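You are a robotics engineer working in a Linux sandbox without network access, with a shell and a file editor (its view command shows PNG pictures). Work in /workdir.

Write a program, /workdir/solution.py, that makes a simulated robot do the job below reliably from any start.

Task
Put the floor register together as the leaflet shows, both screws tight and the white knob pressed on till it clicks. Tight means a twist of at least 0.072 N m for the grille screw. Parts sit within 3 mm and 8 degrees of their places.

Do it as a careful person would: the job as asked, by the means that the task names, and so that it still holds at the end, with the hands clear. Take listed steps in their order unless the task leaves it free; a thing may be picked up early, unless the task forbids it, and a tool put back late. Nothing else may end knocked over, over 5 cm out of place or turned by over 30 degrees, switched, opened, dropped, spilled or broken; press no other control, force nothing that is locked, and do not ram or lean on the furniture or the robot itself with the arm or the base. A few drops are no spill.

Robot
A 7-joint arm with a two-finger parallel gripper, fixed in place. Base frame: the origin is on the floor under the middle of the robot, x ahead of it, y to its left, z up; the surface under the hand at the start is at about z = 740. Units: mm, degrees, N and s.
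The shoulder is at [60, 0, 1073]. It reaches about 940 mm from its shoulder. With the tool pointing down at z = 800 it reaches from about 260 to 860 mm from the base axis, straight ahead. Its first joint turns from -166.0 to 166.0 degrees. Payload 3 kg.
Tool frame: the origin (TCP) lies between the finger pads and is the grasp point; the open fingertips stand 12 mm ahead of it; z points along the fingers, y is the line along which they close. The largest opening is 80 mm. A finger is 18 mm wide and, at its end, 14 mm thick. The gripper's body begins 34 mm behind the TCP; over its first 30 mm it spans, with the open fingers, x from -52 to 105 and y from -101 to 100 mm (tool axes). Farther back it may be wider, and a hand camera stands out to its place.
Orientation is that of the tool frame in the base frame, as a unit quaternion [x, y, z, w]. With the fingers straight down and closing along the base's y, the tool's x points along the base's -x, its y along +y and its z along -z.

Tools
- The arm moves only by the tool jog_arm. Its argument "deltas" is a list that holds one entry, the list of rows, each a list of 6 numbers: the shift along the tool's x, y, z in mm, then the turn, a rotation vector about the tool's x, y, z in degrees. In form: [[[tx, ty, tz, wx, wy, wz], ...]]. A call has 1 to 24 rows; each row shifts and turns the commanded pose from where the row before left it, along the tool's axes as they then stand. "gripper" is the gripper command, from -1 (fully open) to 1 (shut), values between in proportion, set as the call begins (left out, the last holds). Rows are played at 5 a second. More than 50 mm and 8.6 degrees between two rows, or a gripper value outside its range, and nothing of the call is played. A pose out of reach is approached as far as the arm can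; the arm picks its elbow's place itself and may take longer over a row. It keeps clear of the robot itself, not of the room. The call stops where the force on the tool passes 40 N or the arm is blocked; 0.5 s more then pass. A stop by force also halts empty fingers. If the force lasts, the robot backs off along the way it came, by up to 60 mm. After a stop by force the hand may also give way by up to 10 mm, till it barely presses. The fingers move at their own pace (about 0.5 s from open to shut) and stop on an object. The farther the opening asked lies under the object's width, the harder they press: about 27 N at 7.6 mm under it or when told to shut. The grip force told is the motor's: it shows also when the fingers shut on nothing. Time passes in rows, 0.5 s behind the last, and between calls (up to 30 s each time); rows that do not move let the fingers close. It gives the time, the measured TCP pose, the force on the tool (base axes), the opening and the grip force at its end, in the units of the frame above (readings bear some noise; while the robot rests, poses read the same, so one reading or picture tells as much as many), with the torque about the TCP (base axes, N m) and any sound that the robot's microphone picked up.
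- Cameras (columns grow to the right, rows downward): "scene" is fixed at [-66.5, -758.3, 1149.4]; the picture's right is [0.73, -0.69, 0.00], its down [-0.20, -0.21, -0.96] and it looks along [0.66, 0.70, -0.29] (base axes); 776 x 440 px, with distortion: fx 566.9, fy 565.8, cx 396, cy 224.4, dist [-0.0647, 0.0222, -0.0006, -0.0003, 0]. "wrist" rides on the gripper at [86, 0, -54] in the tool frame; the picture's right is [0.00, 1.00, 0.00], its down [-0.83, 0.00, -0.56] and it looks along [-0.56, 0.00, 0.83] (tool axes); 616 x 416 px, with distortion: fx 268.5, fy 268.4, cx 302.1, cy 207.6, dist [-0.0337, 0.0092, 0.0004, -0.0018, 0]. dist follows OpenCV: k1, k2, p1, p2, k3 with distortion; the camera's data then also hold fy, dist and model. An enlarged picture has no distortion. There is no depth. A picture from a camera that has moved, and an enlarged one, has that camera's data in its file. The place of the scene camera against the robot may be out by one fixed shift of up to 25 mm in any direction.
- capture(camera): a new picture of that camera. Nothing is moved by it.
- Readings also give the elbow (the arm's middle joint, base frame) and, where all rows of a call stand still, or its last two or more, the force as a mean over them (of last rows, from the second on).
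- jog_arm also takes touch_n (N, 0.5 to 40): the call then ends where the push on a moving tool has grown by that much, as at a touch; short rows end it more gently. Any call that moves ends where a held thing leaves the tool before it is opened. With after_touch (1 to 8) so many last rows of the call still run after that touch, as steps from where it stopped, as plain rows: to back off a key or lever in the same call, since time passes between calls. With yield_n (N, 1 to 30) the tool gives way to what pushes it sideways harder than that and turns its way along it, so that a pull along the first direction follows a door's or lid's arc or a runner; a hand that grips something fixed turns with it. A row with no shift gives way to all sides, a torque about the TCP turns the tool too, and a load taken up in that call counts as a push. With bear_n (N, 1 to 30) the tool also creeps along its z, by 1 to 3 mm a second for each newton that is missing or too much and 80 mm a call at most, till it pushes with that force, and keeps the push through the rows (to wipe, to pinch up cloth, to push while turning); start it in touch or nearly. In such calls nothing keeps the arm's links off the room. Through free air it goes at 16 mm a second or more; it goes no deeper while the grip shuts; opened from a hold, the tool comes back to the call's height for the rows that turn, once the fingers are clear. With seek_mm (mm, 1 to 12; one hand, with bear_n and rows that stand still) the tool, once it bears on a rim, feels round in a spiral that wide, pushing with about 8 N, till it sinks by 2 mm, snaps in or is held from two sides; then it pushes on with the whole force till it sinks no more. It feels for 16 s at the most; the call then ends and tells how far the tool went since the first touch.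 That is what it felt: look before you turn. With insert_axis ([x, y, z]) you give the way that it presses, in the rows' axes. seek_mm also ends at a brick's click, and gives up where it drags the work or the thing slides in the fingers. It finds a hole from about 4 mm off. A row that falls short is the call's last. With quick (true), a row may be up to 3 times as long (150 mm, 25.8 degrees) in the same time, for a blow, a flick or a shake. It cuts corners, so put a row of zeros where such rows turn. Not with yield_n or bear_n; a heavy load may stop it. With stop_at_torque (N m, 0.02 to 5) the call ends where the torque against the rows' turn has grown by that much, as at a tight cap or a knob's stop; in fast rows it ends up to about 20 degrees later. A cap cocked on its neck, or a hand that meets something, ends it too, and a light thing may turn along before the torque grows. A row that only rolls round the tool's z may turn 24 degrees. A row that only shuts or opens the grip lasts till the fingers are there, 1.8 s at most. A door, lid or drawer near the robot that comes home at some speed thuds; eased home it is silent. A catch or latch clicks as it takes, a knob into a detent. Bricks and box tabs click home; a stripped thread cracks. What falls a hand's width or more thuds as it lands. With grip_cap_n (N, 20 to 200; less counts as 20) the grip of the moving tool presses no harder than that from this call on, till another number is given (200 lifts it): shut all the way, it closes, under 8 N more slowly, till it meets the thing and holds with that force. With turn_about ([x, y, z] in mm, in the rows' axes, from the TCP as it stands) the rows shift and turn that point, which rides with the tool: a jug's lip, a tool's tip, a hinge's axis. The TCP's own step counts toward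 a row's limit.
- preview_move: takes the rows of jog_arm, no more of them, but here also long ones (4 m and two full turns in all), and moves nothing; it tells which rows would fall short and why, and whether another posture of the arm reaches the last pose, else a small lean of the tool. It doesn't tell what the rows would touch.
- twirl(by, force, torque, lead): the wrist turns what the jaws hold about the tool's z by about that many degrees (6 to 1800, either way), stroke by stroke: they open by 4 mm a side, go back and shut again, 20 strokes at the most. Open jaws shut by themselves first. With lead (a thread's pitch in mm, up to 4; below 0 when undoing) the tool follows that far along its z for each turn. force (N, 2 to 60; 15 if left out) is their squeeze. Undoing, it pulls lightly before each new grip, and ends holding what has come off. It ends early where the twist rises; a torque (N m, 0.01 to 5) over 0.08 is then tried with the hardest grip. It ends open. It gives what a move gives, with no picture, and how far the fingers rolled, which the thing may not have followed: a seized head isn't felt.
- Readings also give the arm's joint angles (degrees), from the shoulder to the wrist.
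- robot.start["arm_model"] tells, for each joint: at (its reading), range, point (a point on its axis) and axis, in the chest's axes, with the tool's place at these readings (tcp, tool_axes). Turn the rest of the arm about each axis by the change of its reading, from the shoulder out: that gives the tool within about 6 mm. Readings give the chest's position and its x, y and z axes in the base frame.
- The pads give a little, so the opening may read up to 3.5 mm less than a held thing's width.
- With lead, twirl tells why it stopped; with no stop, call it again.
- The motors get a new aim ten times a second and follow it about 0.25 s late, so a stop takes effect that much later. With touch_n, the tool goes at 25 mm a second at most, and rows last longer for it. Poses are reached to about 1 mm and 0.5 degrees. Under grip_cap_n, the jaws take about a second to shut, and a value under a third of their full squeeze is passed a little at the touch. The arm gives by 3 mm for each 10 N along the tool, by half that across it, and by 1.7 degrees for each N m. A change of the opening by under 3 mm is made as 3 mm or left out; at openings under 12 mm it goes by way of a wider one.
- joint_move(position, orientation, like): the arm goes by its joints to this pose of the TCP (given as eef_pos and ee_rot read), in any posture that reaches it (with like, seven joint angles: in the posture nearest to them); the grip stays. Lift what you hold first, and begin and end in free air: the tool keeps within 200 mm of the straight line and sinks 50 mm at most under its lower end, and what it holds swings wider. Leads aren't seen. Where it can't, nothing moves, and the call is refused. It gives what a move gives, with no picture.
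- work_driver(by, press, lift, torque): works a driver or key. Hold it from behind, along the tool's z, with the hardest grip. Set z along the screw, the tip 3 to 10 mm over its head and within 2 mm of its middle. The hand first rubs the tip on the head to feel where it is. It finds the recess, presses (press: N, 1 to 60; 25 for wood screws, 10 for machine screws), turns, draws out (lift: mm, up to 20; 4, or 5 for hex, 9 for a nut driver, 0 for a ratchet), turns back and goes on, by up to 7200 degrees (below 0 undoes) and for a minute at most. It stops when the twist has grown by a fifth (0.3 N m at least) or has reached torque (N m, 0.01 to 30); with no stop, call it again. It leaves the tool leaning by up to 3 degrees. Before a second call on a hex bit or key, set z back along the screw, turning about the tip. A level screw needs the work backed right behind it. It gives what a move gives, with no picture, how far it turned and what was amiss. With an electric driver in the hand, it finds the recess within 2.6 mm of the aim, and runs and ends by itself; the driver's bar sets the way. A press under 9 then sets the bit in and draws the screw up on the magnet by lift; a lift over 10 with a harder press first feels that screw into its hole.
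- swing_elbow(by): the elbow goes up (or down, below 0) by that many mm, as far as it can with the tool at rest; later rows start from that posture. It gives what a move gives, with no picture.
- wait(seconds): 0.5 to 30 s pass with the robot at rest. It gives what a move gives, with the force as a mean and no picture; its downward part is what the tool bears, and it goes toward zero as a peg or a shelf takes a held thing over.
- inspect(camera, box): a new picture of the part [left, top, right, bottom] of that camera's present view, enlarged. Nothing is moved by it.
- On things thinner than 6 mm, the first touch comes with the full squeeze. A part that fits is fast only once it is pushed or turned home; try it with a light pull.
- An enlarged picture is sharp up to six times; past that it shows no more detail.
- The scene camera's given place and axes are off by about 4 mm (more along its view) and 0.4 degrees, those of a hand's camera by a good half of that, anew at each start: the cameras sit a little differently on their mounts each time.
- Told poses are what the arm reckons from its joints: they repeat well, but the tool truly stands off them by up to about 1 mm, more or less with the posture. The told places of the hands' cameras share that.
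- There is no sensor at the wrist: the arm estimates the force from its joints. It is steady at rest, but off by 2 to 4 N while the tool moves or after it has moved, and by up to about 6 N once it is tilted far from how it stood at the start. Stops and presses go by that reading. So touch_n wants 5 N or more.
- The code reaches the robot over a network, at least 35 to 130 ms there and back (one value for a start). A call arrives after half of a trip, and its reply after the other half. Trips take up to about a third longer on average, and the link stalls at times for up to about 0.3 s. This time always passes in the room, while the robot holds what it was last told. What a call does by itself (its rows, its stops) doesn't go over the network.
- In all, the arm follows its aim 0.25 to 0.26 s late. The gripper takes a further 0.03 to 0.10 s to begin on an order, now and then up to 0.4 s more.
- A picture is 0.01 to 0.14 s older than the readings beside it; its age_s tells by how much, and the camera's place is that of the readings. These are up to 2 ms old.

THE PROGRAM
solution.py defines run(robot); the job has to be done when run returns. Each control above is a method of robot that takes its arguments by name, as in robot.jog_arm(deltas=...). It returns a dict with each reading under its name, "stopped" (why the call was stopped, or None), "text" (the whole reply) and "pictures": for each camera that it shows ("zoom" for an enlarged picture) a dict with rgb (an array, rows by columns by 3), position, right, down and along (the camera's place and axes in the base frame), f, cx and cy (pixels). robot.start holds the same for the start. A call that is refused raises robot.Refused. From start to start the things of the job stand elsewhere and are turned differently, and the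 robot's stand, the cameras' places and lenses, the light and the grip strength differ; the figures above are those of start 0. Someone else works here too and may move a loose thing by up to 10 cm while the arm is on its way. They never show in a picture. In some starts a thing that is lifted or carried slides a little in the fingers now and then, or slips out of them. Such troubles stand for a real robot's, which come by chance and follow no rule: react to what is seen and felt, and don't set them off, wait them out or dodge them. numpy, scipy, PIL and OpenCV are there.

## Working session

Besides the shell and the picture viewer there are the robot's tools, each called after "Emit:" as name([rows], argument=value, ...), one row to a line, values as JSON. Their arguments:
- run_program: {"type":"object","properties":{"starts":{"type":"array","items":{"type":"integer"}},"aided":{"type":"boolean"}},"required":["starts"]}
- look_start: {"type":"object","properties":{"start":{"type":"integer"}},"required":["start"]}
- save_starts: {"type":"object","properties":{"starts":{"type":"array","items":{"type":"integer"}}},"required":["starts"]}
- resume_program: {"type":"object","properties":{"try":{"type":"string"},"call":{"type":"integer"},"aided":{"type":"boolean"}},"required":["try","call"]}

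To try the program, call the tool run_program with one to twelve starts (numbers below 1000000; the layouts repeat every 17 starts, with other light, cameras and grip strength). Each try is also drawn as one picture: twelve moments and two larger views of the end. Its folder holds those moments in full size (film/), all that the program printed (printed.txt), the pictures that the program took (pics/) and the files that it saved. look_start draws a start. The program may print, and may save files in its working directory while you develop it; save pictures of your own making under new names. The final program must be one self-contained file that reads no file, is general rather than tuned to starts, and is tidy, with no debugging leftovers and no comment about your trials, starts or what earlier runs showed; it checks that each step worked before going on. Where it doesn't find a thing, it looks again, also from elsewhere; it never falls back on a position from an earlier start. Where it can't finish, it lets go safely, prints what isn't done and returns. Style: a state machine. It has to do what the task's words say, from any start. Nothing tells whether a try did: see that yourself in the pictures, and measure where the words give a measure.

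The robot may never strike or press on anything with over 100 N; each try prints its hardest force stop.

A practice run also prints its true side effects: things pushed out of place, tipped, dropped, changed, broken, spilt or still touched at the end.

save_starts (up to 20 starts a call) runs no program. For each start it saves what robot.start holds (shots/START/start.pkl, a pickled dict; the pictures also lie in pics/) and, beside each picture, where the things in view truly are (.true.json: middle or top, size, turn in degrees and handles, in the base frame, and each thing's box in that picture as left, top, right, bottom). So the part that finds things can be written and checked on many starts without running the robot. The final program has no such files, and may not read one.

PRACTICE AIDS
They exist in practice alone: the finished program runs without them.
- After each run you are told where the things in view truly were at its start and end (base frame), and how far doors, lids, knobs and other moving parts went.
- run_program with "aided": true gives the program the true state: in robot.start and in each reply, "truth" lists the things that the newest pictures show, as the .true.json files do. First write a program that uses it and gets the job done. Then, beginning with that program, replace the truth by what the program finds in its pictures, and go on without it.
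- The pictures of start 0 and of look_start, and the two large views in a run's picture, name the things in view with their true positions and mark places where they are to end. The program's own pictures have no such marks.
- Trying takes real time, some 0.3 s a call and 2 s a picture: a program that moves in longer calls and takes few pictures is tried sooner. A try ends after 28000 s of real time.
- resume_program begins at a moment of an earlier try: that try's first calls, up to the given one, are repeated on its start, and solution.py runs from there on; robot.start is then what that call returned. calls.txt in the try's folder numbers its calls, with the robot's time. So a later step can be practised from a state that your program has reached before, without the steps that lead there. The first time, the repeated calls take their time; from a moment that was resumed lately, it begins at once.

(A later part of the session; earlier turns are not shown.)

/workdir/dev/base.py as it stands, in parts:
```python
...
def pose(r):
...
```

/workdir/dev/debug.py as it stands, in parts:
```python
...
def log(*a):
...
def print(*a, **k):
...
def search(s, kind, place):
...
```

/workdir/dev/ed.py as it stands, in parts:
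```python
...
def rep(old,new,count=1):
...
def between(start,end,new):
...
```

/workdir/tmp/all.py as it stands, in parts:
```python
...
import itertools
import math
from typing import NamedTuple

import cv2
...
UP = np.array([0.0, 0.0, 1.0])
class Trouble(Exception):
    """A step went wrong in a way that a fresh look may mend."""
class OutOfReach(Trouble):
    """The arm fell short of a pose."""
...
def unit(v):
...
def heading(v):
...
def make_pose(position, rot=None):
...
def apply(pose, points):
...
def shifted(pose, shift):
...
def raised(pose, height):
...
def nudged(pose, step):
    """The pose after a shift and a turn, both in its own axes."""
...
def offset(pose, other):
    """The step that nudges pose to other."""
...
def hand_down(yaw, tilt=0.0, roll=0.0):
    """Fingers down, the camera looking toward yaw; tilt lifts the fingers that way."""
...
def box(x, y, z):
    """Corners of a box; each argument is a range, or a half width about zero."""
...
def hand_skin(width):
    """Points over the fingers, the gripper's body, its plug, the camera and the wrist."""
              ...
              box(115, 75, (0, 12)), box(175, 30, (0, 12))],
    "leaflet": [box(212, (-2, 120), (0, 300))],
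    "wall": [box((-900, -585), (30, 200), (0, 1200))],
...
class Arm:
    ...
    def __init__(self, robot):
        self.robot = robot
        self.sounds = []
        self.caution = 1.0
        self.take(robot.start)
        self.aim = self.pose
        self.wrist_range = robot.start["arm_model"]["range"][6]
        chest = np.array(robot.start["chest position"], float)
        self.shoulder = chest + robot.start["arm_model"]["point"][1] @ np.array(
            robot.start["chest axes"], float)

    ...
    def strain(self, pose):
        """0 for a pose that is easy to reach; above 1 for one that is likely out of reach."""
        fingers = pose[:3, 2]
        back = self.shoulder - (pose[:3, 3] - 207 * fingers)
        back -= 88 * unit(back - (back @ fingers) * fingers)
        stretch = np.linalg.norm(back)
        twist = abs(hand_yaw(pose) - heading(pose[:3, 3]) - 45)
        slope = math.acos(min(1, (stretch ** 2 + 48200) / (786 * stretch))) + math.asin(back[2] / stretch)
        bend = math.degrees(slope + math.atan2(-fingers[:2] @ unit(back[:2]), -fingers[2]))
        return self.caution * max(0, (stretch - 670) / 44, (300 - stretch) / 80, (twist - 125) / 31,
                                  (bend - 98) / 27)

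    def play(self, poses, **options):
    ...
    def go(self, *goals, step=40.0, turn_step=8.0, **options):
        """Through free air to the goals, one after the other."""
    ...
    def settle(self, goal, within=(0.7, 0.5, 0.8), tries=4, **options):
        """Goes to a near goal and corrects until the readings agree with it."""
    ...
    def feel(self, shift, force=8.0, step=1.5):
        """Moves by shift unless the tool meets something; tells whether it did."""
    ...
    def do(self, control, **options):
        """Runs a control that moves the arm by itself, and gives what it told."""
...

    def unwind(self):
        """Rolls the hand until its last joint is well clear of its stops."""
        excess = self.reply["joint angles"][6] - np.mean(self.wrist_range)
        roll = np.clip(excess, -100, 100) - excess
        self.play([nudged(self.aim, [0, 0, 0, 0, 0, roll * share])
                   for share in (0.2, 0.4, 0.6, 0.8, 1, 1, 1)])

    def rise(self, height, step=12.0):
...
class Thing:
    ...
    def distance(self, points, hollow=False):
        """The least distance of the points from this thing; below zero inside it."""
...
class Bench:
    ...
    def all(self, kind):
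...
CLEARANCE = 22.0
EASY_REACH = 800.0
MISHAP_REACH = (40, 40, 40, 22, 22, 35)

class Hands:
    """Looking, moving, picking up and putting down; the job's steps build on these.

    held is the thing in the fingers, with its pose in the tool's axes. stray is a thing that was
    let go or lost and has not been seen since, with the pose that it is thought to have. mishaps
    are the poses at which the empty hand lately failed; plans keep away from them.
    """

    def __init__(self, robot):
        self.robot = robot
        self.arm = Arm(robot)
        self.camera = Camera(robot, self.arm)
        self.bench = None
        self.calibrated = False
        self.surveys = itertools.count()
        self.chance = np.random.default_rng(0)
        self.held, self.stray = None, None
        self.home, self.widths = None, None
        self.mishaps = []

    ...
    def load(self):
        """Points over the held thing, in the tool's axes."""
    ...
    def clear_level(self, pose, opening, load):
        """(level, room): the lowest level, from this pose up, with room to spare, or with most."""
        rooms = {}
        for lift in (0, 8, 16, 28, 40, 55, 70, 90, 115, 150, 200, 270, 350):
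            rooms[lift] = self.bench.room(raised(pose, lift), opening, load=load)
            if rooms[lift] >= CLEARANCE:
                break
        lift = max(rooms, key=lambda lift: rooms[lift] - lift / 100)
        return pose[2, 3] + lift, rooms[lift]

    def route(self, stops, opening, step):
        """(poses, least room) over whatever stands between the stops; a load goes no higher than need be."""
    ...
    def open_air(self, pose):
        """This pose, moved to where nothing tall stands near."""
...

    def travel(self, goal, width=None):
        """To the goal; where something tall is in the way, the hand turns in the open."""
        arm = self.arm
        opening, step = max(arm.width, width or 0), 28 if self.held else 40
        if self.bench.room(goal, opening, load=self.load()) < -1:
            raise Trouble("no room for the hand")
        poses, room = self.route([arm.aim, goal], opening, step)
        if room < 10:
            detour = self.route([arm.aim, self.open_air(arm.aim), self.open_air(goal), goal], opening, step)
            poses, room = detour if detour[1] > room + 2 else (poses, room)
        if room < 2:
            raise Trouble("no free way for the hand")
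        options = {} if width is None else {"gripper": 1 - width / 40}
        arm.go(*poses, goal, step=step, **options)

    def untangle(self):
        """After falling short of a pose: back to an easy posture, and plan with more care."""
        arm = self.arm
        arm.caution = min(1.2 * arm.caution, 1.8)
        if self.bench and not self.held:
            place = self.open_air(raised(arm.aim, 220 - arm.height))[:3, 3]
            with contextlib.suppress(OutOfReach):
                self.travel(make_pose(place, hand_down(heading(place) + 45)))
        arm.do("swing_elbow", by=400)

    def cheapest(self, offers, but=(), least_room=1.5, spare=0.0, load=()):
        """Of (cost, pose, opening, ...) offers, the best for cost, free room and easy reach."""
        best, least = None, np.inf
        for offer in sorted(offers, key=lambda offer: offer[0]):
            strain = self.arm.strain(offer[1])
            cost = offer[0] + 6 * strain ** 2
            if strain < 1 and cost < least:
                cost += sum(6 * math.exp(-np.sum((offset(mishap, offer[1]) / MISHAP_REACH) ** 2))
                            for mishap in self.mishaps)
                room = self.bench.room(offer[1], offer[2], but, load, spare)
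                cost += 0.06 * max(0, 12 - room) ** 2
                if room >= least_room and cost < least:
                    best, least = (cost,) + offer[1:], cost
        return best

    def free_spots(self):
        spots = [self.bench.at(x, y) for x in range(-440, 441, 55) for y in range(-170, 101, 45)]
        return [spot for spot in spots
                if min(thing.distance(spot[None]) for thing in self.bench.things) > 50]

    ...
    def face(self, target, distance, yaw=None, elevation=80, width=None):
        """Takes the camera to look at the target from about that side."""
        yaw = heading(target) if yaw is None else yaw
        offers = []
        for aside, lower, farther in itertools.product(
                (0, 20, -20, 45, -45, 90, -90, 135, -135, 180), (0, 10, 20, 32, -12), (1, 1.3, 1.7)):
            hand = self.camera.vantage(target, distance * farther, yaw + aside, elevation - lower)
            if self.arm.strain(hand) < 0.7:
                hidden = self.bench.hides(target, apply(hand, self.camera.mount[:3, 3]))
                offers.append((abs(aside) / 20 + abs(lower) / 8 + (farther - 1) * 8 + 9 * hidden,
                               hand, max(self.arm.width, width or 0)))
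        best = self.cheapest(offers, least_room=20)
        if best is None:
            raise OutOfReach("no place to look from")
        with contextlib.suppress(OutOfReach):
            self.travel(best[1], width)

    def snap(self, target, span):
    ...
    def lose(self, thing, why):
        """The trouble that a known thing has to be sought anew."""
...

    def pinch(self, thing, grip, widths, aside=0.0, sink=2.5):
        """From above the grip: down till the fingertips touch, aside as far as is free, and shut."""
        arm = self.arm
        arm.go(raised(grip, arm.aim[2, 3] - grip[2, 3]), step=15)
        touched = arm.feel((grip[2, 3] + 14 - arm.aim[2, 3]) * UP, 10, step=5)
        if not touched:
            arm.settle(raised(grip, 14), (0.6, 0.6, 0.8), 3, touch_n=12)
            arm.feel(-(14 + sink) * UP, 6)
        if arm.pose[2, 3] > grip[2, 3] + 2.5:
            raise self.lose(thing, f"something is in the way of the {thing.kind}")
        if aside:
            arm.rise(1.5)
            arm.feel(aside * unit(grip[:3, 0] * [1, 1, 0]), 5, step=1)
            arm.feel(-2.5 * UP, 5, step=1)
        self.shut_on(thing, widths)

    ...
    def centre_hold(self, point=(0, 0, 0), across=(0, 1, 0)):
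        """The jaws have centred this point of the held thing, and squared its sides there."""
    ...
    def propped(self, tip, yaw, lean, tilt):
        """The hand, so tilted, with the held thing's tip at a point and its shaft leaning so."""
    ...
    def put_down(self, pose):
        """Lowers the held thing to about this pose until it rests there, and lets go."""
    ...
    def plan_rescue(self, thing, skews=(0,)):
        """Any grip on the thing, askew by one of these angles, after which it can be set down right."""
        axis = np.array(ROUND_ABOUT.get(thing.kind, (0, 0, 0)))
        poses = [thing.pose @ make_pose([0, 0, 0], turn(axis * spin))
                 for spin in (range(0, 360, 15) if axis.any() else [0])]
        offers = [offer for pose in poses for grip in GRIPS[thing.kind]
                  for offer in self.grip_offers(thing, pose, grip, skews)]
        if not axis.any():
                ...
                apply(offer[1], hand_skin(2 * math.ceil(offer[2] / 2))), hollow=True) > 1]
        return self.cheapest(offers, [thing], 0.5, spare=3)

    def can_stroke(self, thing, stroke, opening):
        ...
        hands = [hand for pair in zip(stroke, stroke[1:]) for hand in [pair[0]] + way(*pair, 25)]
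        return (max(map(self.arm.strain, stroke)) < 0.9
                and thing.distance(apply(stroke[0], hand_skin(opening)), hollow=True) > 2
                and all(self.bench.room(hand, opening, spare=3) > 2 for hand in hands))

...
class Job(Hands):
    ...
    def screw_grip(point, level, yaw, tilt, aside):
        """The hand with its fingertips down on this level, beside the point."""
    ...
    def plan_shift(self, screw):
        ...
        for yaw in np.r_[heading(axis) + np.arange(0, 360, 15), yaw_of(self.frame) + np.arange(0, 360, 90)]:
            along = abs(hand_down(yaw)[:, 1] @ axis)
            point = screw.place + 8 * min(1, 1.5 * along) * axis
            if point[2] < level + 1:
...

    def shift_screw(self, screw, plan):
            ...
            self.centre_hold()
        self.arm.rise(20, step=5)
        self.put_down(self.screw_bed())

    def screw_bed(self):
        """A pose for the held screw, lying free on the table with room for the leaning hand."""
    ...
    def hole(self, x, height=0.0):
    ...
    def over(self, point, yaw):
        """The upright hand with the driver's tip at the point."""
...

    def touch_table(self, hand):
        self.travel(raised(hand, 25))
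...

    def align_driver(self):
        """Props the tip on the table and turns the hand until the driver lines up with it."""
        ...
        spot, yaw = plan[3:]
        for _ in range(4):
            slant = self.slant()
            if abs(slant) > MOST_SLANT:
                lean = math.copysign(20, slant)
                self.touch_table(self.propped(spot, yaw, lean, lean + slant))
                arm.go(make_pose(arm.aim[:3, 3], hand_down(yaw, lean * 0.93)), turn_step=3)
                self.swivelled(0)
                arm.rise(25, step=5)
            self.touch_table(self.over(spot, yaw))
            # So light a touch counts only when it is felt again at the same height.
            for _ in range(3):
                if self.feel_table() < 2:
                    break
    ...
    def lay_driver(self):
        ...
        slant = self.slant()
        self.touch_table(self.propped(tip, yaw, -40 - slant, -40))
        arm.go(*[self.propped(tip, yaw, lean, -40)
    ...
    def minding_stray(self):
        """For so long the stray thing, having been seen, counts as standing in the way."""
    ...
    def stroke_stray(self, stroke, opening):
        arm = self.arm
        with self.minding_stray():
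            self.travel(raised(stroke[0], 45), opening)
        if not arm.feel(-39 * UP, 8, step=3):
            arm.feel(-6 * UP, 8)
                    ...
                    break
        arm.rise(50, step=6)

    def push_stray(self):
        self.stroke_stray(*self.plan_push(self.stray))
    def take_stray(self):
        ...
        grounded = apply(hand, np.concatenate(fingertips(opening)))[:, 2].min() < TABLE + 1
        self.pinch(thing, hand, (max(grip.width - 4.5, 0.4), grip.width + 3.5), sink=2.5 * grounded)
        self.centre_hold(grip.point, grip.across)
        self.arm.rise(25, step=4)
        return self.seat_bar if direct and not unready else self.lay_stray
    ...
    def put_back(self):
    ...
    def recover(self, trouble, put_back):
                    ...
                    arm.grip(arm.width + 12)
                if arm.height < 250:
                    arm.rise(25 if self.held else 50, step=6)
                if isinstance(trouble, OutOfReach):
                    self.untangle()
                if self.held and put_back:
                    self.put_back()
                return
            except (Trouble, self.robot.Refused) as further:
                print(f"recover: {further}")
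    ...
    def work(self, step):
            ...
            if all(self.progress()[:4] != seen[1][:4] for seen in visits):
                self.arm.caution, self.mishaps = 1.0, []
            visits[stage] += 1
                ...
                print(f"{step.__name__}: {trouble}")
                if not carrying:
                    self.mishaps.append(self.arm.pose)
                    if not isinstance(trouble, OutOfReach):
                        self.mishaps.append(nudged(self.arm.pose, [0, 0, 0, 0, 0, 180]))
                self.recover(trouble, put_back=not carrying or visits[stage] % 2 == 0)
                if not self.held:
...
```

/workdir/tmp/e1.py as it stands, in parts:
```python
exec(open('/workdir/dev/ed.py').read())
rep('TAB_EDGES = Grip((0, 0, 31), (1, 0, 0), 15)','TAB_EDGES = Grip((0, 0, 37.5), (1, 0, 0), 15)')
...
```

```bash
cd /workdir && cat dev/debug.py | head -120; ls runs | tail -8; grep -h -i "fall short\|in reach" runs/06[1-5]_*/printed.txt runs/06[1-5]_*/log.txt | cut -c1-700 | head -12
```

```text
# ======== dev only
import io, os, pickle, base64, time, sys, traceback
np.set_printoptions(precision=2, suppress=True, linewidth=200)
DBG = dict(n=0, calls=0, t=0, truth={}, pics=0)
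INJECT = {}; WILD = 0
INJ = dict(held=None, left=None, rng=np.random.default_rng())
def inject(f, kw):
    job = DBG.get('job'); held = job and job.held
    if not held or not INJECT: return None
    if held is not INJ['held']:
        p, most, far = INJECT.get(held.kind, (0, 0, 0))
        INJ.update(held=held, left=INJ['rng'].uniform(15, far) if most > 0 and INJ['rng'].random() < p else None)
    if INJ['left'] is None or 'touch_n' in kw or 'gripper' in kw: return None
    rows = kw['deltas'][0]; run = np.cumsum(np.linalg.norm(np.array(rows)[:, :3], axis=1))
    if run[-1] < INJ['left']: INJ['left'] -= run[-1]; return None
    f(deltas=[rows[:int(np.argmax(run >= INJ['left'])) + 1]]); INJ['left'] = None
    g = INJ['rng']
    if g.random() < WILD:
        r = f(deltas=[[[0] * 6] * 2]); R = Rotation.from_quat(r['ee_rot']).as_matrix(); w = g.uniform(-1, 1, 3) * [45, 40, 0]
        f(deltas=[[[*(R.T @ UP * g.uniform(25, 40)), 0, 0, 0]] * 2 + [[0, 0, 0, *(w / 8)]] * 8]); DBG['calls'] += 2; log('WILD', w)
    p, most, far = INJECT[held.kind]; INJECT[held.kind] = (p, most - 1, far)
    f(deltas=[[[0] * 6] * 3], gripper=1 - (job.arm.width + 14) / 40); r = f(deltas=[[[0] * 6] * 3], gripper=1.0); DBG['calls'] += 2
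    return dict(r, stopped='the held thing left the tool (injected)')
class Spy:
    def __init__(s, r): s.r = r; s.start = r.start; s.Refused = r.Refused
    def __getattr__(s, name):
        f = getattr(s.r, name)
        def call(**kw):
            r = (inject(f, kw) if name == 'jog_arm' else None) or f(**kw); DBG['calls'] += 1; DBG['t'] = r.get('time_s', DBG['t'])
            if name in ('capture', 'inspect'): DBG['pics'] += 1
            if r.get('truth'): DBG['truth'] = r['truth']
            if r.get('stopped') or r.get('heard') or name in ('twirl', 'work_driver'):
                log('   ', name, {k: v for k, v in kw.items() if k != 'deltas'}, '->', r.get('stopped'), r.get('heard') or '', np.array(r['eef_pos']), 'F', np.array(r['ft_force']), 'w', r['grip_width'], r['text'].split('time_s')[0][:400] + ' ... ' + ' | '.join(l for l in r['text'].split('\n')[1:] if l.split(':')[0] not in ('eef_pos', 'ee_rot', 'ft_force', 'grip_width', 'elbow', 'chest position', 'chest axes')) if name != 'jog_arm' else '')
            return r
        return call
LOG = open('log.txt', 'w')
def log(*a):
    print(f"[{DBG['calls']} {DBG['t']:.0f}s]", *a, file=LOG, flush=True)
_print = print
def print(*a, **k):
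    if 'file' in k: return _print(*a, **k)
    _print(*a); log('PRINT', *a)
_fit = fit_shape
PENDING = {}
def report_fit(who, f, shape, pictures, guess, hiders):
    name = next((k for k, v in globals().items() if v is shape), '?')
    DBG['n'] += 1
    log(f"  fit#{DBG['n']} {name} {who} d", offset(guess, f.pose), f'score {f.score:.2f} n {f.count} at', f.pose[:3, 3], f'{yaw_of(f.pose):.1f}')
    if who not in ('find', 'find_leaflet', '<listcomp>'):
        ims = []
        for p in pictures:
            im = np.clip(np.exp(p.logs) - 6, 0, 255); im = (255 * (im / 255) ** 0.7).astype(np.uint8)[:, :, ::-1].copy()
            for tone, pts, px, n in shape.outline(p, f.pose, list(hiders)):
                for q in px: im[int(round(q[1])), int(round(q[0]))] = (0, 255, 0)
            ims.append(cv2.resize(im[::-1, ::-1], (616, 416)) if abs(im.shape[0] - 416) > 3 else np.pad(im[::-1, ::-1], ((0, 4), (0, 4), (0, 0)))[:416, :616])
        cv2.imwrite(f"fit{DBG['n']:03d}_{name}.jpg", np.hstack(ims), [1, 92])
def fit_shape(shape, pictures, guess, spread, reach, hiders=(), slack=0.4):
    f = _fit(shape, pictures, guess, spread, reach, hiders, slack); who = sys._getframe(1).f_code.co_name
    if who in QUIET: PENDING[id(f)] = (f, shape, pictures, guess, hiders)
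    else: report_fit(who, f, shape, pictures, guess, hiders)
    return f
_best = best_fit
def best_fit(fits):
    fits = list(fits); f = _best(fits)
    who = sys._getframe(1).f_code.co_name; hit = [v for v in PENDING.values() if v[0].pose is f.pose]
    if who == 'locate_knob' and PENDING: hit = [(f, KNOB_BODY, [v[2][0] for v in list(PENDING.values())[:3]], f.pose, ())]
    if hit: report_fit(who + str([round(float(g), 2) for g in sorted([g.score for g in fits], reverse=True)[:5]]), *hit[0])
    PENDING.clear(); return f
QUIET = ('<genexpr>', 'fit_at', 'locate_knob', 'fit_by_sight_lines')
_lk = Hands.locate_knob
def locate_knob(s, place):
    r = _lk(s, place); B = inverse(s.bench.pose); log('   locate_knob', apply(B, place), '->', None if r is None else (apply(B, r[:3, 3]), (B @ r)[:3, 2])); return r
Hands.locate_knob = locate_knob
_settle = Arm.settle
def settle(s, goal, *a, **k):
    c = DBG['calls']; _settle(s, goal, *a, **k); log('   settle', DBG['calls'] - c, 'miss', offset(s.pose, goal), 'aim', offset(s.pose, s.aim)[:3], 'j', np.array(s.reply['joint angles']).round())
Arm.settle = settle
_feel = Arm.feel
def feel(s, shift, *a, **k):
    r = _feel(s, shift, *a, **k); log('   feel', np.array(shift), r, 'h', round(s.height, 2), 'aim', offset(s.pose, s.aim)[:3], 'F', s.reply['ft_force']); return r
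Arm.feel = feel
_grip = Arm.grip
def grip(s, w):
    r = _grip(s, w); log('   grip', w, '->', r, s.reply['finger_force']); return r
Arm.grip = grip
_check = Hands.check_hold
def check_hold(s, *a, **k):
    _check(s, *a, **k); log('   held', s.held.kind, s.held.pose[:3, 3], 'x', s.held.pose[:3, 0] * 57.3, 'y', s.held.pose[:3, 1] * 57.3)
Hands.check_hold = check_hold
_loc = Job.locate_screw
def locate_screw(s, place):
    r = _loc(s, place); log('   locate', apply(inverse(s.bench.pose), place), '->', None if r is None else (apply(inverse(s.bench.pose), r[:3, 3]), r[:3, 0])); return r
Job.locate_screw = locate_screw
_search = Hands.search
def search(s, kind, place):
    r = _search(s, kind, place); B = inverse(s.bench.pose)
    log('SEARCH', kind, apply(B, place), '->', None if r is None else (apply(B, r[:3, 3]), 'x', (B @ r)[:3, 0], 'z', (B @ r)[:3, 2]),
        [(apply(B, t.get('centre', t.get('top'))), t.get('yaw')) for t in DBG['truth'] if kind in t['name'] and np.linalg.norm((np.array(t.get('centre', t.get('top'))) - (place if r is None else r[:3, 3]))[:2]) < 120]); return r
Hands.search = search
_survey = Hands.survey
def survey(s):
    _survey(s); log('SURVEY', [(t.kind, *apply(inverse(s.bench.pose), t.place)[:2].round().astype(int).tolist(), round(wrap(yaw_of(t.pose) - yaw_of(s.bench.pose)))) for t in s.bench.things[2:]])
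Hands.survey = survey
class Keep(pickle.Pickler):
    def persistent_id(s, o): return (id(o), o.kind, o.pose.tolist()) if isinstance(o, Thing) else None
class Unkeep(pickle.Unpickler):
    def persistent_load(s, p): return vars(s).setdefault('things', {}).setdefault(p[0], Thing(p[1], np.array(p[2])))
def snapshot(job, name):
    cam = {k: v for k, v in vars(job.camera).items() if k not in ('robot', 'arm')}
    cam['shot'] = {k: (v if k != 'rgb' else v.shape) for k, v in cam['shot'].items()}
    st = {k: v for k, v in vars(job).items() if k not in ('robot', 'arm', 'camera', 'bench')}
    bench = job.bench and (job.bench.pose, job.bench.things)
    with open(f"state{DBG['calls']}.pkl", 'wb') as f:
        Keep(f).dump(dict(step=name, cam=cam, st=st, bench=bench, aim=job.arm.aim, shoulder=job.arm.shoulder, calls=DBG['calls'], new=1))
def wrap_step(name):
    f = getattr(Job, name)
    def step(job):
        log('STEP', name); DBG['step'] = name; DBG['job'] = job; snapshot(job, name)
060_start218
060_start219
060_start220
061_start211
062_start211
063_start219
064_start219
065_start219
8 rows, strain 0.0 0.16 s {'stopped': None, 'every row is in reach': ''}
every row is in reach
16 rows, strain 1.49 0.44 s {'stopped': None, 'would fall short': 'row 15 (row 15: the arm is stretched; short by 19.0 mm and 1.0 degrees; no clear posture reaches the last pose from here; it does with the tool turned by [-26.0, -15.0, 0.0] degrees about the base axes)'}
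would fall short: row 15 (row 15: the arm is stretched; short by 19.0 mm and 1.0 degrees; no clear posture reaches the last pose from here; it does with the tool turned by [-26.0, -15.0, 0.0] degrees about the base axes)
13 rows, strain 2.27 0.45 s {'stopped': None, 'would fall short': 'row 11, 12, 13 (row 11: the arm is stretched; short by 37.0 mm and 2.0 degrees; no clear posture reaches the last pose from here; it does with the tool turned by [-10.0, -28.0, 0.0] degrees about the base axes)'}
would fall short: row 11, 12, 13 (row 11: the arm is stretched; short by 37.0 mm and 2.0 degrees; no clear posture reaches the last pose from here; it does with the tool turned by [-10.0, -28.0, 0.0] degrees about the base axes)
8 rows, strain 1.62 0.24 s {'stopped': None, 'every row is in reach': ''}
every row is in reach
14 rows, strain 1.1 0.2 s {'stopped': None, 'every row is in reach': ''}
every row is in reach
```

```bash
cd /workdir && sed -n 120,200p dev/debug.py; cat dev/lg.sh dev/ev.sh; python3 - <<'E'
import glob,re,numpy as np
for d in sorted(glob.glob('/workdir/runs/060_*'))+sorted(glob.glob('/workdir/runs/048_*')):
    J=[];n=0
    for l in open(d+'/log.txt'):
        m=re.search(r' j \[(.*?)\]',l)
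        if m: J.append([float(x) for x in m.group(1).split()])
        n+='did not reach' in l
    J=np.array(J); print(d[-12:],len(J),'j3',J[:,2].min(),J[:,2].max(),'j5',J[:,4].min(),J[:,4].max(),'j6',J[:,5].min(),J[:,5].max(),'short',n)
E
```

```text
        log('STEP', name); DBG['step'] = name; DBG['job'] = job; snapshot(job, name)
        try: return f(job)
        except Trouble as e: log('TROUBLE', name, e); raise
    step.__name__ = name; setattr(Job, name, step)
for _n in STEP_NAMES:
    if hasattr(Job, _n): wrap_step(_n)
_run = run
def restore(robot, S):
    job = Job.__new__(Job); job.robot = robot
    job.arm = Arm.__new__(Arm); job.arm.robot = robot; job.arm.sounds = []; job.arm.caution = 1.0; job.arm.take(robot.start); job.arm.aim = S['aim']; job.arm.shoulder = S['shoulder']; job.arm.wrist_range = (-209, 119)
    job.camera = Camera.__new__(Camera); vars(job.camera).update(S['cam'], robot=robot, arm=job.arm); job.camera.shot['rgb'] = np.zeros(job.camera.shot['rgb'], np.uint8)
    vars(job).update(FRESH); vars(job).update(S['st'])
    job.bench = Bench(S['bench'][0]); job.bench.things = S['bench'][1]
    DBG['calls'] = S['calls']
    return job
def run(robot):
    robot = Spy(robot); t0 = time.time()
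    try:
        if RESUME:
            S = Unkeep(io.BytesIO(base64.b64decode(RESUME))).load(); job = restore(robot, S)
            if 'experiment' in globals(): experiment(job)
            else: job.work(getattr(job, S['step'])); print('undone', job.undone())
        else: _run(robot)
    except Exception:
        log(traceback.format_exc()); _print(traceback.format_exc()[-900:])
    _print(f"calls {DBG['calls']} pics {DBG['pics']} sim {DBG['t']:.0f}s real {time.time() - t0:.0f}s cpu {time.process_time():.0f}s")
_take = Camera.take
TAKES = []
def take(s, *a, **k):
    p = _take(s, *a, **k)
    TAKES.append(dict(call=DBG['calls'], pose=p.pose, tint=p.tint, hiders=p.hiders, hand=s.arm.pose, width=s.arm.width, mount=s.mount, who=sys._getframe(1).f_code.co_name, step=DBG.get('step')))
    pickle.dump(TAKES, open('takes.pkl', 'wb')); return p
Camera.take = take
#!/bin/bash
# lg.sh run[:start] [pattern]
r=${1%%:*}; s=''; [[ $1 == *:* ]] && s=start${1##*:}
d=$(ls -d /workdir/runs/$(printf %03d $r)_${s:-*} | head -1)
grep -v "find d\|find_leaflet d\|fit_at d\|PRINT" $d/log.txt | cut -c1-${W:-200} | sed 's/  */ /g; s/\[ /[/g; s/the force on the tool changed by as much as was asked; the commanded pose now lies on the row.s line, as far along as the tool got/touch/' | grep "${2:-.}"
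#!/bin/bash
# events of a batch
for d in /workdir/runs/$(printf %03d $1)_start${2:-*}; do s=${d##*start}; echo "== $s"; W=300 /workdir/dev/lg.sh $1:$s | grep "left the tool\|passed its limit\|thud\|STEP\|TROUBLE\|Traceback\|Error" | awk '/STEP/{st=$4;next} /PRINT/{next} /TROUBLE.*arm stopped/{next} {print st, $0}' | sed 's/the commanded pose is now the measured one//; s/(the readings are from after the stop)//; s/jog_arm//; s/the force on the tool passed its limit at/LIMIT/; s/the held thing left the tool/LEFT/; s/stopped in//; s/ TROUBLE [a-z_]*//; s/  */ /g' | head -${N:-9} | cut -c1-${C:-140}; done
060_start209 43 j3 -38.0 33.0 j5 -140.0 41.0 j6 7.0 71.0 short 0
060_start210 40 j3 -50.0 132.0 j5 -92.0 58.0 j6 -12.0 67.0 short 2
060_start211 37 j3 -44.0 11.0 j5 -25.0 48.0 j6 10.0 90.0 short 42
060_start212 39 j3 -58.0 15.0 j5 -145.0 59.0 j6 -4.0 65.0 short 0
060_start213 41 j3 -37.0 18.0 j5 -117.0 34.0 j6 -4.0 50.0 short 0
060_start214 38 j3 -30.0 40.0 j5 -55.0 18.0 j6 1.0 65.0 short 4
060_start215 36 j3 -35.0 31.0 j5 -109.0 28.0 j6 -0.0 60.0 short 0
060_start216 37 j3 -35.0 18.0 j5 -104.0 29.0 j6 13.0 72.0 short 0
060_start217 39 j3 -39.0 19.0 j5 -102.0 35.0 j6 -2.0 51.0 short 0
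060_start218 35 j3 -30.0 28.0 j5 -76.0 24.0 j6 11.0 82.0 short 0
060_start219 20 j3 -13.0 38.0 j5 -47.0 29.0 j6 -4.0 50.0 short 0
060_start220 40 j3 -56.0 43.0 j5 -85.0 77.0 j6 -22.0 55.0 short 0
048_start161 46 j3 -33.0 28.0 j5 -97.0 29.0 j6 -4.0 64.0 short 0
048_start162 30 j3 -41.0 11.0 j5 -118.0 39.0 j6 -3.0 70.0 short 0
048_start163 12 j3 -26.0 28.0 j5 -47.0 22.0 j6 12.0 35.0 short 0
048_start164 23 j3 -46.0 12.0 j5 -107.0 47.0 j6 0.0 46.0 short 0
048_start165 16 j3 -35.0 18.0 j5 -30.0 31.0 j6 13.0 48.0 short 0
048_start166 9 j3 -33.0 9.0 j5 -13.0 26.0 j6 12.0 46.0 short 0
048_start167 39 j3 -44.0 28.0 j5 -68.0 58.0 j6 3.0 83.0 short 0
048_start168 39 j3 -101.0 141.0 j5 -142.0 84.0 j6 8.0 55.0 short 0
048_start169 40 j3 -57.0 16.0 j5 -85.0 78.0 j6 -17.0 55.0 short 0
048_start170 36 j3 -31.0 25.0 j5 -112.0 32.0 j6 3.0 68.0 short 0
048_start171 35 j3 -54.0 27.0 j5 -122.0 40.0 j6 -6.0 70.0 short 0
048_start172 29 j3 -73.0 4.0 j5 -5.0 86.0 j6 19.0 82.0 short 0
```

```bash
cd /workdir && cp -r dev dev_bak10 && python3 - <<'E'
exec(open('/workdir/dev/ed.py').read())
# ---- arm
rep('''        self.sounds = []
        self.caution = 1.0
''','''        self.sounds = []
''')
rep('''        return self.caution * max(0, (stretch - 670) / 44, (300 - stretch) / 80, (twist - 125) / 31,
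                                  (bend - 98) / 27)
''','''        return max(0, (stretch - 670) / 44, (300 - stretch) / 80, (twist - 125) / 31, (bend - 98) / 27)

    def shortfall(self, poses):
        """0 if the arm can run through the poses, 1 if it lags on the way, 2 if it misses the last."""
        picks = np.unique(np.linspace(len(poses) - 1, 0, 24).round().astype(int))
        stops = [self.aim] + [poses[pick] for pick in picks]
        rows = [offset(a, b).tolist() for a, b in zip(stops, stops[1:])]
        told = self.robot.preview_move(deltas=[rows]).get("would fall short")
        if not told:
            return 0
        return 2 if str(len(rows)) in re.findall(r"\\d+", told.split("(")[0]) else 1
''')
rep('''import math
from typing''','''import math
import re
from typing''')
rep('''    def unwind(self):''','''    def straighten(self, pose):
        """Goes by the joints to this pose, with the elbow up and the wrist untwisted."""
        self.do("joint_move", position=pose[:3, 3].tolist(),
                orientation=Rotation.from_matrix(pose[:3, :3]).as_quat().tolist(),
                like=[heading(pose[:3, 3]), 10, 0, 115, 0, 55, -45])

    def twisted(self):
        return np.abs(self.reply["joint angles"])[[2, 4]].max() > 90

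    def unwind(self):''')
# ---- hands
rep('MISHAP_REACH = (40, 40, 40, 22, 22, 35)','MISHAP_REACH = (40, 40, 100, 22, 22, 35)')
rep('''    are the poses at which the empty hand lately failed; plans keep away from them.''','''    are the poses at which the hand lately failed; plans keep away from them.''')
rep('''        rooms = {}
        for lift in (0, 8, 16, 28, 40, 55, 70, 90, 115, 150, 200, 270, 350):
            rooms[lift]''','''        rooms, most_strain = {}, max(0.9, self.arm.strain(pose))
        for lift in (0, 8, 16, 28, 40, 55, 70, 90, 115, 150, 200, 270, 350):
            if self.arm.strain(raised(pose, lift)) > most_strain + 0.05:
                break
            rooms[lift]''')
between('    def travel(self, goal','    def free_spots(self)','''    def travel(self, goal, width=None):
        """To the goal; where the straight way is tight or out of reach, the hand turns in the open."""
        arm, routes = self.arm, []
        opening, step = max(arm.width, width or 0), 28 if self.held else 40
        if self.bench.room(goal, opening, load=self.load()) > -1:
            for via in ([], [self.open_air(arm.aim), self.open_air(goal)]):
                poses, room = self.route([arm.aim, *via, goal], opening, step)
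                if room > 2:
                    routes.append((arm.shortfall(poses + [goal]), len(via) - room, poses))
                    if room > 10 and routes[-1][0] == 0:
                        break
        shortfall, _, poses = min(routes, key=lambda route: route[:2], default=(2, 0, None))
        log("travel", [(r[0], round(r[1])) for r in routes]) if len(routes) != 1 or shortfall else None
        if shortfall == 2:
            self.mishaps.append(goal)
            raise OutOfReach("the hand has no way to its pose")
        options = {} if width is None else {"gripper": 1 - width / 40}
        arm.go(*poses, goal, step=step, **options)

    def untangle(self):
        """After falling short of a pose: back to an easy posture."""
        arm = self.arm
        if self.held or not self.bench:
            arm.do("swing_elbow", by=400)
            return
        easy = self.open_air(raised(arm.aim, 280 - arm.height))
        with contextlib.suppress(OutOfReach):
            arm.go(*self.route([arm.aim, easy], arm.width, 40)[0])
        arm.straighten(make_pose(easy[:3, 3], hand_down(heading(easy[:3, 3]) + 45)))

    def way_in(self, hand, opening, but=()):
        """The direction from which the hand gets to this pose past the grille's rim, or None."""
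        points = apply(hand, hand_skin(2 * math.ceil(opening / 2)))
        roofs = [grille for grille in self.bench.all("grille") if grille not in but]

        def open_above(shift):
            return all(roof.distance(points + shift + lift * UP, hollow=True) > 1.5
                       for roof in roofs for lift in range(3, 64, 10))

        if open_above(0):
            return UP
        for lane in (-hand[:3, 2], unit(-hand[:3, 2] * [1, 1, 0.15])):
            if open_above(LANE * lane) and all(
                    self.bench.room(shifted(hand, run * lane + 3 * UP), opening, but, spare=3) > 1
                    for run in np.linspace(0, LANE, 6)):
                return lane
        return None

    def back_out(self, height, step):
        """Up by so much, after drawing out from under the grille's rim where need be."""
        arm = self.arm
        lane = self.way_in(arm.aim, arm.width) if self.bench else None
        if lane is not None and lane is not UP:
            arm.go(raised(arm.aim, 3), shifted(arm.aim, LANE * lane + 3 * UP), step=5)
        arm.rise(height, step)

    def cheapest(self, offers, but=(), least_room=1.5, spare=0.0, load=(), aslant=False):
        """Of (cost, pose, opening, ...) offers, the best for cost, free room and easy reach.

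        The hand has to get to the pose from above, or else, if aslant, from any side.
        """
        best, least = None, np.inf
        for offer in sorted(offers, key=lambda offer: offer[0]):
            strain = self.arm.strain(offer[1])
            cost = offer[0] + 6 * strain ** 2
            if strain < 1 and cost < least:
                failures = sum(math.exp(-np.sum((offset(mishap, offer[1]) / MISHAP_REACH) ** 2))
                               for mishap in self.mishaps)
                room = self.bench.room(offer[1], offer[2], but, load, spare)
                cost += 6 * failures + 0.06 * max(0, 12 - room) ** 2
                if room >= least_room and cost < least and failures < 2.2:
                    lane = self.way_in(offer[1], offer[2], but)
                    cost += 3 * (lane is not UP)
                    if (lane is UP or aslant and lane is not None) and cost < least:
                        best, least = (cost,) + offer[1:], cost
        return best

''')
rep('''        best = self.cheapest(offers, least_room=20)
        if best is None:
            raise OutOfReach("no place to look from")
        with contextlib.suppress(OutOfReach):
            self.travel(best[1], width)
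''','''        for _ in range(4):
            best = self.cheapest(offers, least_room=20)
            if best is None:
                break
            with contextlib.suppress(OutOfReach):
                return self.travel(best[1], width)
            if self.arm.twisted():
                self.untangle()
            else:
                offers = [offer for offer in offers if offer[1] is not best[1]]
        raise OutOfReach("no place to look from")
''')
rep('''EASY_REACH = 800.0
''','''LANE = 45.0
EASY_REACH, FULL_REACH = 800.0, 880.0
''')
between('    def pinch(self, thing','        if aside:\n','''    def pinch(self, thing, grip, widths, aside=0.0, sink=2.5, lane=UP):
        """In by the lane, down till the fingertips touch, aside as far as is free, and shut."""
        arm = self.arm
        hover = raised(grip, 14 if lane is UP else 3)
        run = (arm.aim[:3, 3] - hover[:3, 3]) @ lane
        arm.go(shifted(hover, run * lane), step=15)
        if not arm.feel(-run * lane, 10, step=5):
            arm.settle(hover, (0.6, 0.6, 0.8), 3, touch_n=12)
            arm.feel(grip[:3, 3] - hover[:3, 3] - sink * UP, 6)
        if (arm.pose[:3, 3] - grip[:3, 3]) @ lane > 2.5:
            raise self.lose(thing, f"something is in the way of the {thing.kind}")
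''')
rep('''        return self.cheapest(offers, [thing], 0.5, spare=3)''','''        return self.cheapest(offers, [thing], 0.5, spare=3, aslant=True)''')
rep('''        return (max(map(self.arm.strain, stroke)) < 0.9
''','''        return (max(map(self.arm.strain, stroke)) < 0.9 and self.way_in(stroke[0], opening) is UP
''')
# ---- strays
rep('''        arm.rise(50, step=6)

    def push_stray''','''        self.back_out(50, step=6)

    def push_stray''')
rep('''        with self.minding_stray():
            self.travel(raised(hand, 50), opening)
''','''        lane = self.way_in(hand, opening)
        with self.minding_stray():
            self.travel(shifted(hand, LANE * lane + 3 * UP), opening)
''')
rep('''grip.width + 3.5), sink=2.5 * grounded)
        self.centre_hold(grip.point, grip.across)
        self.arm.rise(25, step=4)''','''grip.width + 3.5), 0, 2.5 * grounded, lane)
        self.centre_hold(grip.point, grip.across)
        self.back_out(25, step=4)''')
rep('''                if arm.height < 250:
                    arm.rise(25 if self.held else 50, step=6)
                if isinstance(trouble, OutOfReach):
                    self.untangle()
                if self.held and put_back:
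                    self.put_back()
                return
''','''                with contextlib.suppress(OutOfReach):
                    if arm.height < 250:
                        self.back_out(25 if self.held else 50, step=6)
                if isinstance(trouble, OutOfReach):
                    self.untangle()
                if self.held and put_back:
                    self.put_back()
                    if arm.twisted():
                        self.untangle()
                return
''')
rep('self.arm.caution, self.mishaps = 1.0, []','self.mishaps = []')
rep('''                if not carrying:
                    self.mishaps.append(self.arm.pose)
                    if not isinstance(trouble, OutOfReach):
                        self.mishaps.append(nudged(self.arm.pose, [0, 0, 0, 0, 0, 180]))
''','''                if not carrying:
                    self.mishaps.append(self.arm.pose)
                    if not isinstance(trouble, OutOfReach):
                        self.mishaps.append(nudged(self.arm.pose, [0, 0, 0, 0, 0, 180]))
''')
# ---- screws
between('''            along = abs(hand_down(yaw)[:, 1] @ axis)''','''        self.put_down(self.screw_bed())

    def screw_bed''','''            ahead, along, _ = axis @ hand_down(yaw)
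            point, asides = screw.place + 8 * min(1, 1.5 * abs(along)) * axis, (0, 5, -5, 9, -9)
            awkward = 8 * abs(along) if abs(along) < 0.3 else 3 if abs(along) > 0.96 else 6
            if point[2] < level + 1:
                point = corners[corners[:, 2] > corners[:, 2].max() - 3.5].mean(0)
            elif awkward == 6:
                # Pinched askew at its middle, a screw shoots off; with its shank free, it swings round.
                point, asides = screw.place + hand_down(yaw) @ [-4.5 * np.sign(ahead), 7 * along, 0], (0,)
            for tilt, aside in itertools.product((0, 12, -12, 24, -24, -36), asides):
                cost = (awkward + abs(tilt) / (2 if tilt * aside < 0 else 8) + abs(aside) / 3
                        + 8 * (hand_down(yaw, tilt)[:, 2] @ axis) ** 8 + self.chance.uniform(0, 1.5))
                offers.append((cost, self.screw_grip(point, level, yaw, tilt, aside),
                               18 + 14 * abs(along), aside))
        return self.cheapest(offers, [screw], 1.5, spare=6, aslant=True)

    def shift_screw(self, screw, plan):
        """Lays a screw where it can be taken for its hole."""
        _, grip, width, aside = plan
        lane = self.way_in(grip, width, [screw])
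        self.travel(shifted(grip, LANE * lane + 3 * UP), width)
        self.pinch(screw, grip, (2, 22), aside, lane=lane)
        if self.arm.width < 12:
            self.centre_hold()
        self.back_out(20, step=5)
''')
# ---- driver
between('    def touch_table(self','    def align_driver','''    def prop_driver(self, hand):
        """Lowers the leaning driver's tip onto the table; it may swivel before a touch is felt."""
        self.travel(raised(hand, 25))
        self.arm.feel(-30 * UP, 5)

    def feel_table(self):
        """Lowers the upright driver's tip onto the table; tells how far it went."""
        before = self.arm.height
        if not self.arm.feel(-55 * UP, 5):
            raise Trouble("the driver does not meet the table")
        return before - self.arm.height

''')
rep('self.touch_table(self.propped(spot, yaw, lean, lean + slant))','self.prop_driver(self.propped(spot, yaw, lean, lean + slant))')
rep('''            self.touch_table(self.over(spot, yaw))
''','''            self.travel(self.over(spot + 25 * UP, yaw))
            self.feel_table()
''')
rep('self.touch_table(self.propped(tip, yaw, -40 - slant, -40))','self.prop_driver(self.propped(tip, yaw, -40 - slant, -40))')
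rep('"leaflet": [box(212,','"leaflet": [box(220,')
E
python3 dev/lint.py | grep -v "unused local\|undefined log"; grep -n caution dev/p*.py
# how far below the planned height did the leaning touches occur?
for s in 209 210 212 213 214 215 216 217 218 220; do W=150 dev/lg.sh 60:$s "STEP align_driver\|STEP return_driver\|feel \[-0. -0. -55" | awk '/STEP/{printf "\n%s:",$4;next}{printf " %s/%s",$8,$10}'; done
```

```text
used once: ['FULL_REACH']
unknown attrs: {'TONES'}
long lines 10 of 2740

align_driver: h/aim h/aim h/aim
align_driver: h/aim h/aim
align_driver: h/aim h/aim
align_driver: h/aim h/aim
return_driver: h/aim
align_driver: h/aim h/aim h/aim
align_driver: h/aim h/aim
align_driver: h/aim h/aim
return_driver: h/aim
align_driver: h/aim h/aim h/aim
align_driver: h/aim h/aim
align_driver: h/aim h/aim
align_driver: h/aim h/aim h/aim
return_driver: h/aim
align_driver: h/aim h/aim h/aim
align_driver: h/aim h/aim
align_driver: h/aim h/aim
align_driver: h/aim h/aim
return_driver: h/aim
return_driver: h/aim h/aim h/aim h/aim
return_driver: h/aim
return_driver: h/aim h/aim h/aim h/aim
return_driver: h/aim
return_driver: h/aim h/aim h/aim h/aim
return_driver: h/aim
return_driver: h/aim h/aim h/aim h/aim
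return_driver: h/aim
return_driver: h/aim h/aim h/aim h/aim
return_driver: h/aim
return_driver: h/aim h/aim h/aim h/aim
return_driver: h/aim
return_driver:
align_driver:
align_driver: h/aim h/aim h/aim
align_driver: h/aim h/aim
return_driver:
align_driver: h/aim h/aim h/aim
align_driver: h/aim h/aim
align_driver: h/aim h/aim
return_driver: h/aim
align_driver: h/aim h/aim h/aim
align_driver: h/aim h/aim
align_driver: h/aim h/aim
return_driver: h/aim
align_driver: h/aim h/aim h/aim
align_driver: h/aim h/aim
align_driver: h/aim h/aim
align_driver: h/aim h/aim
return_driver: h/aim
align_driver: h/aim h/aim h/aim
align_driver: h/aim h/aim
return_driver: h/aim
align_driver: h/aim h/aim h/aim
align_driver: h/aim h/aim
return_driver: h/aim
```

```bash
cd /workdir && for s in 209 213 214; do W=150 dev/lg.sh 60:$s | awk '/STEP align_driver|STEP return_driver/{p=1} /STEP tighten|STEP take_knob/{p=0} p' | grep "STEP\|feel\|bit\|TROUBLE" | grep -v "fit#" | cut -c1-110 | head -24; echo; done
```

```text
[451 1033s] STEP align_driver
[454 1046s] feel [-0. -0. -55.] True h 163.3 aim [0. 0. 0.] F [0.7, -1.3, 0.0]
[458 1058s] feel [-0. -0. -55.] True h 175.4 aim [0. 0. 0.] F [-0.5, -0.2, -0.5]
[459 1060s] feel [-0. -0. -55.] True h 175.4 aim [0. 0. 0.] F [-0.2, -0.5, -0.8]
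[462 1062s] bit [2.84 -0.68 175.41] [2.84 -0.68 175.41] 0.9288432582447237
[477 1141s] STEP align_driver
[479 1151s] feel [-0. -0. -55.] True h 175.2 aim [0. 0. 0.] F [-1.6, -0.7, 0.2]
[480 1152s] feel [-0. -0. -55.] True h 175.2 aim [0. 0. 0.] F [-1.7, -0.7, 0.0]
[483 1155s] bit [2.44 -0.29 175.2 ] [2.44 -0.29 175.2 ] 0.7976592161166071
[496 1230s] STEP align_driver
[498 1239s] feel [-0. -0. -55.] True h 174.9 aim [0. 0. 0.] F [-1.0, 0.5, 0.0]
[499 1240s] feel [-0. -0. -55.] True h 174.9 aim [0. 0. 0.] F [-1.1, 0.7, -0.1]
[502 1243s] bit [0.75 0.1 174.91] [0.75 0.1 174.91] 0.24592168083386193
[515 1317s] STEP align_driver
[517 1327s] feel [-0. -0. -55.] True h 174.9 aim [0. 0. 0.] F [-0.7, 0.0, 1.0]
[518 1328s] feel [-0. -0. -55.] True h 174.9 aim [0. 0. 0.] F [-0.6, 0.4, 0.9]
[521 1331s] bit [0.35 0.7 174.9 ] [0.35 0.7 174.9 ] 0.1144195889823654
[535 1366s] STEP return_driver
[538 1378s] feel [-0. -0. -55.] True h 132.9 aim [0. 0. 0.] F [-0.1, -2.2, -0.4]
[540 1387s] feel [-0. -0. -20.] True h 16.0 aim [0. 0. 0.] F [0.7, 0.1, 0.5]

[437 1012s] STEP align_driver
[440 1024s] feel [-0. -0. -55.] True h 164.7 aim [0. 0. 0.] F [0.8, 0.9, -0.3]
[444 1037s] feel [-0. -0. -55.] True h 175.8 aim [0. 0. 0.] F [0.2, 1.2, -0.3]
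[445 1038s] feel [-0. -0. -55.] True h 175.8 aim [0. 0. 0.] F [0.5, 1.2, -0.4]
[448 1042s] bit [2.52 0.23 175.79] [2.52 0.23 175.79] 0.820593883580656
[459 1119s] STEP align_driver
[461 1128s] feel [-0. -0. -55.] True h 175.6 aim [0. 0. 0.] F [-0.3, 1.4, 0.3]
[462 1130s] feel [-0. -0. -55.] True h 175.6 aim [0. 0. 0.] F [-0.5, 1.2, 0.4]
[465 1132s] bit [3.45 0.99 175.59] [3.45 0.99 175.59] 1.125701150930641
[475 1149s] STEP align_driver
[477 1157s] feel [-0. -0. -55.] True h 180.6 aim [0. 0. 0.] F [0.0, 0.9, 0.0]
[478 1158s] feel [-0. -0. -55.] True h 180.5 aim [0. 0. 0.] F [0.2, 1.1, 0.7]
[481 1161s] bit [2.26 -0.15 180.5 ] [2.26 -0.15 180.5 ] 0.7188833677744902
[491 1193s] STEP align_driver
[493 1202s] feel [-0. -0. -55.] True h 183.0 aim [0. 0. 0.] F [1.5, -0.1, 0.3]
[494 1203s] feel [-0. -0. -55.] True h 183.0 aim [0. 0. 0.] F [1.1, -0.1, 0.5]
[497 1206s] bit [3.4 0.55 183. ] [3.4 0.55 183. ] 1.0643335458948955
[514 1292s] STEP return_driver
[518 1308s] feel [-0. -0. -55.] False h 109.6 aim [0.41 -0.45 2.43] F [2.5, 0.1, 0.4]
[518 1308s] TROUBLE return_driver the driver does not meet the table
[520 1311s] STEP return_driver
[523 1322s] feel [-0. -0. -55.] False h 107.7 aim [2.31 0.38 1.56] F [1.8, 0.6, 1.7]
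[523 1322s] TROUBLE return_driver the driver does not meet the table
[528 1335s] feel [-0. -0. -55.] False h 107.9 aim [2.04 -0.63 1.58] F [0.8, 0.2, 1.3]

[465 997s] STEP align_driver
[466 998s] TROUBLE align_driver the arm stopped: stopped in row 4: the held thing left the tool; the commanded
[468 1002s] STEP find_stray
[486 1031s] STEP take_driver
[492 1045s] feel [-0. -0. -57.] False h 19.2 aim [0.47 0.12 0.23] F [0.7, 0.1, -1.3]
[495 1050s] STEP align_driver
[498 1061s] feel [-0. -0. -55.] True h 164.2 aim [0. 0. 0.] F [0.4, 0.9, 0.4]
[503 1078s] feel [-0. -0. -55.] True h 173.5 aim [0. 0. 0.] F [0.6, 1.2, -0.7]
[504 1079s] feel [-0. -0. -55.] True h 173.5 aim [0. 0. 0.] F [-0.1, -0.3, -0.6]
[507 1082s] bit [4.96 -0.43 173.49] [4.96 -0.43 173.49] 1.6386015116905008
[518 1141s] STEP align_driver
[520 1150s] feel [-0. -0. -55.] True h 173.4 aim [0. 0. 0.] F [2.0, 1.8, -2.6]
[521 1151s] feel [-0. -0. -55.] True h 173.3 aim [0. 0. 0.] F [1.5, 0.4, -0.4]
[524 1154s] bit [4.95 0.58 173.3 ] [4.95 0.58 173.3 ] 1.6348328241946946
[539 1221s] STEP return_driver
[540 1226s] TROUBLE return_driver the arm stopped: stopped in row 24: the held thing left the tool; the comman
[542 1230s] STEP find_stray
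[561 1261s] STEP take_stray
[564 1268s] feel [-0. -0. -36.] False h 32.0 aim [0.18 0.95 0.49] F [-0.6, 0.7, -2.5]
[567 1273s] feel [-0. -0. -14.] False h 17.4 aim [0.55 0.72 0.48] F [1.4, 0.3, -2.2]
[569 1277s] STEP lay_stray
[571 1282s] feel [-0. -0. -17.] False h 27.9 aim [0.34 0.93 0.91] F [0.4, -1.7, -2.9]
[572 1284s] feel [-0. -0. -16.] True h 17.1 aim [0. 0. 0.] F [0.2, 1.4, -0.9]
[575 1288s] STEP find_stray
```

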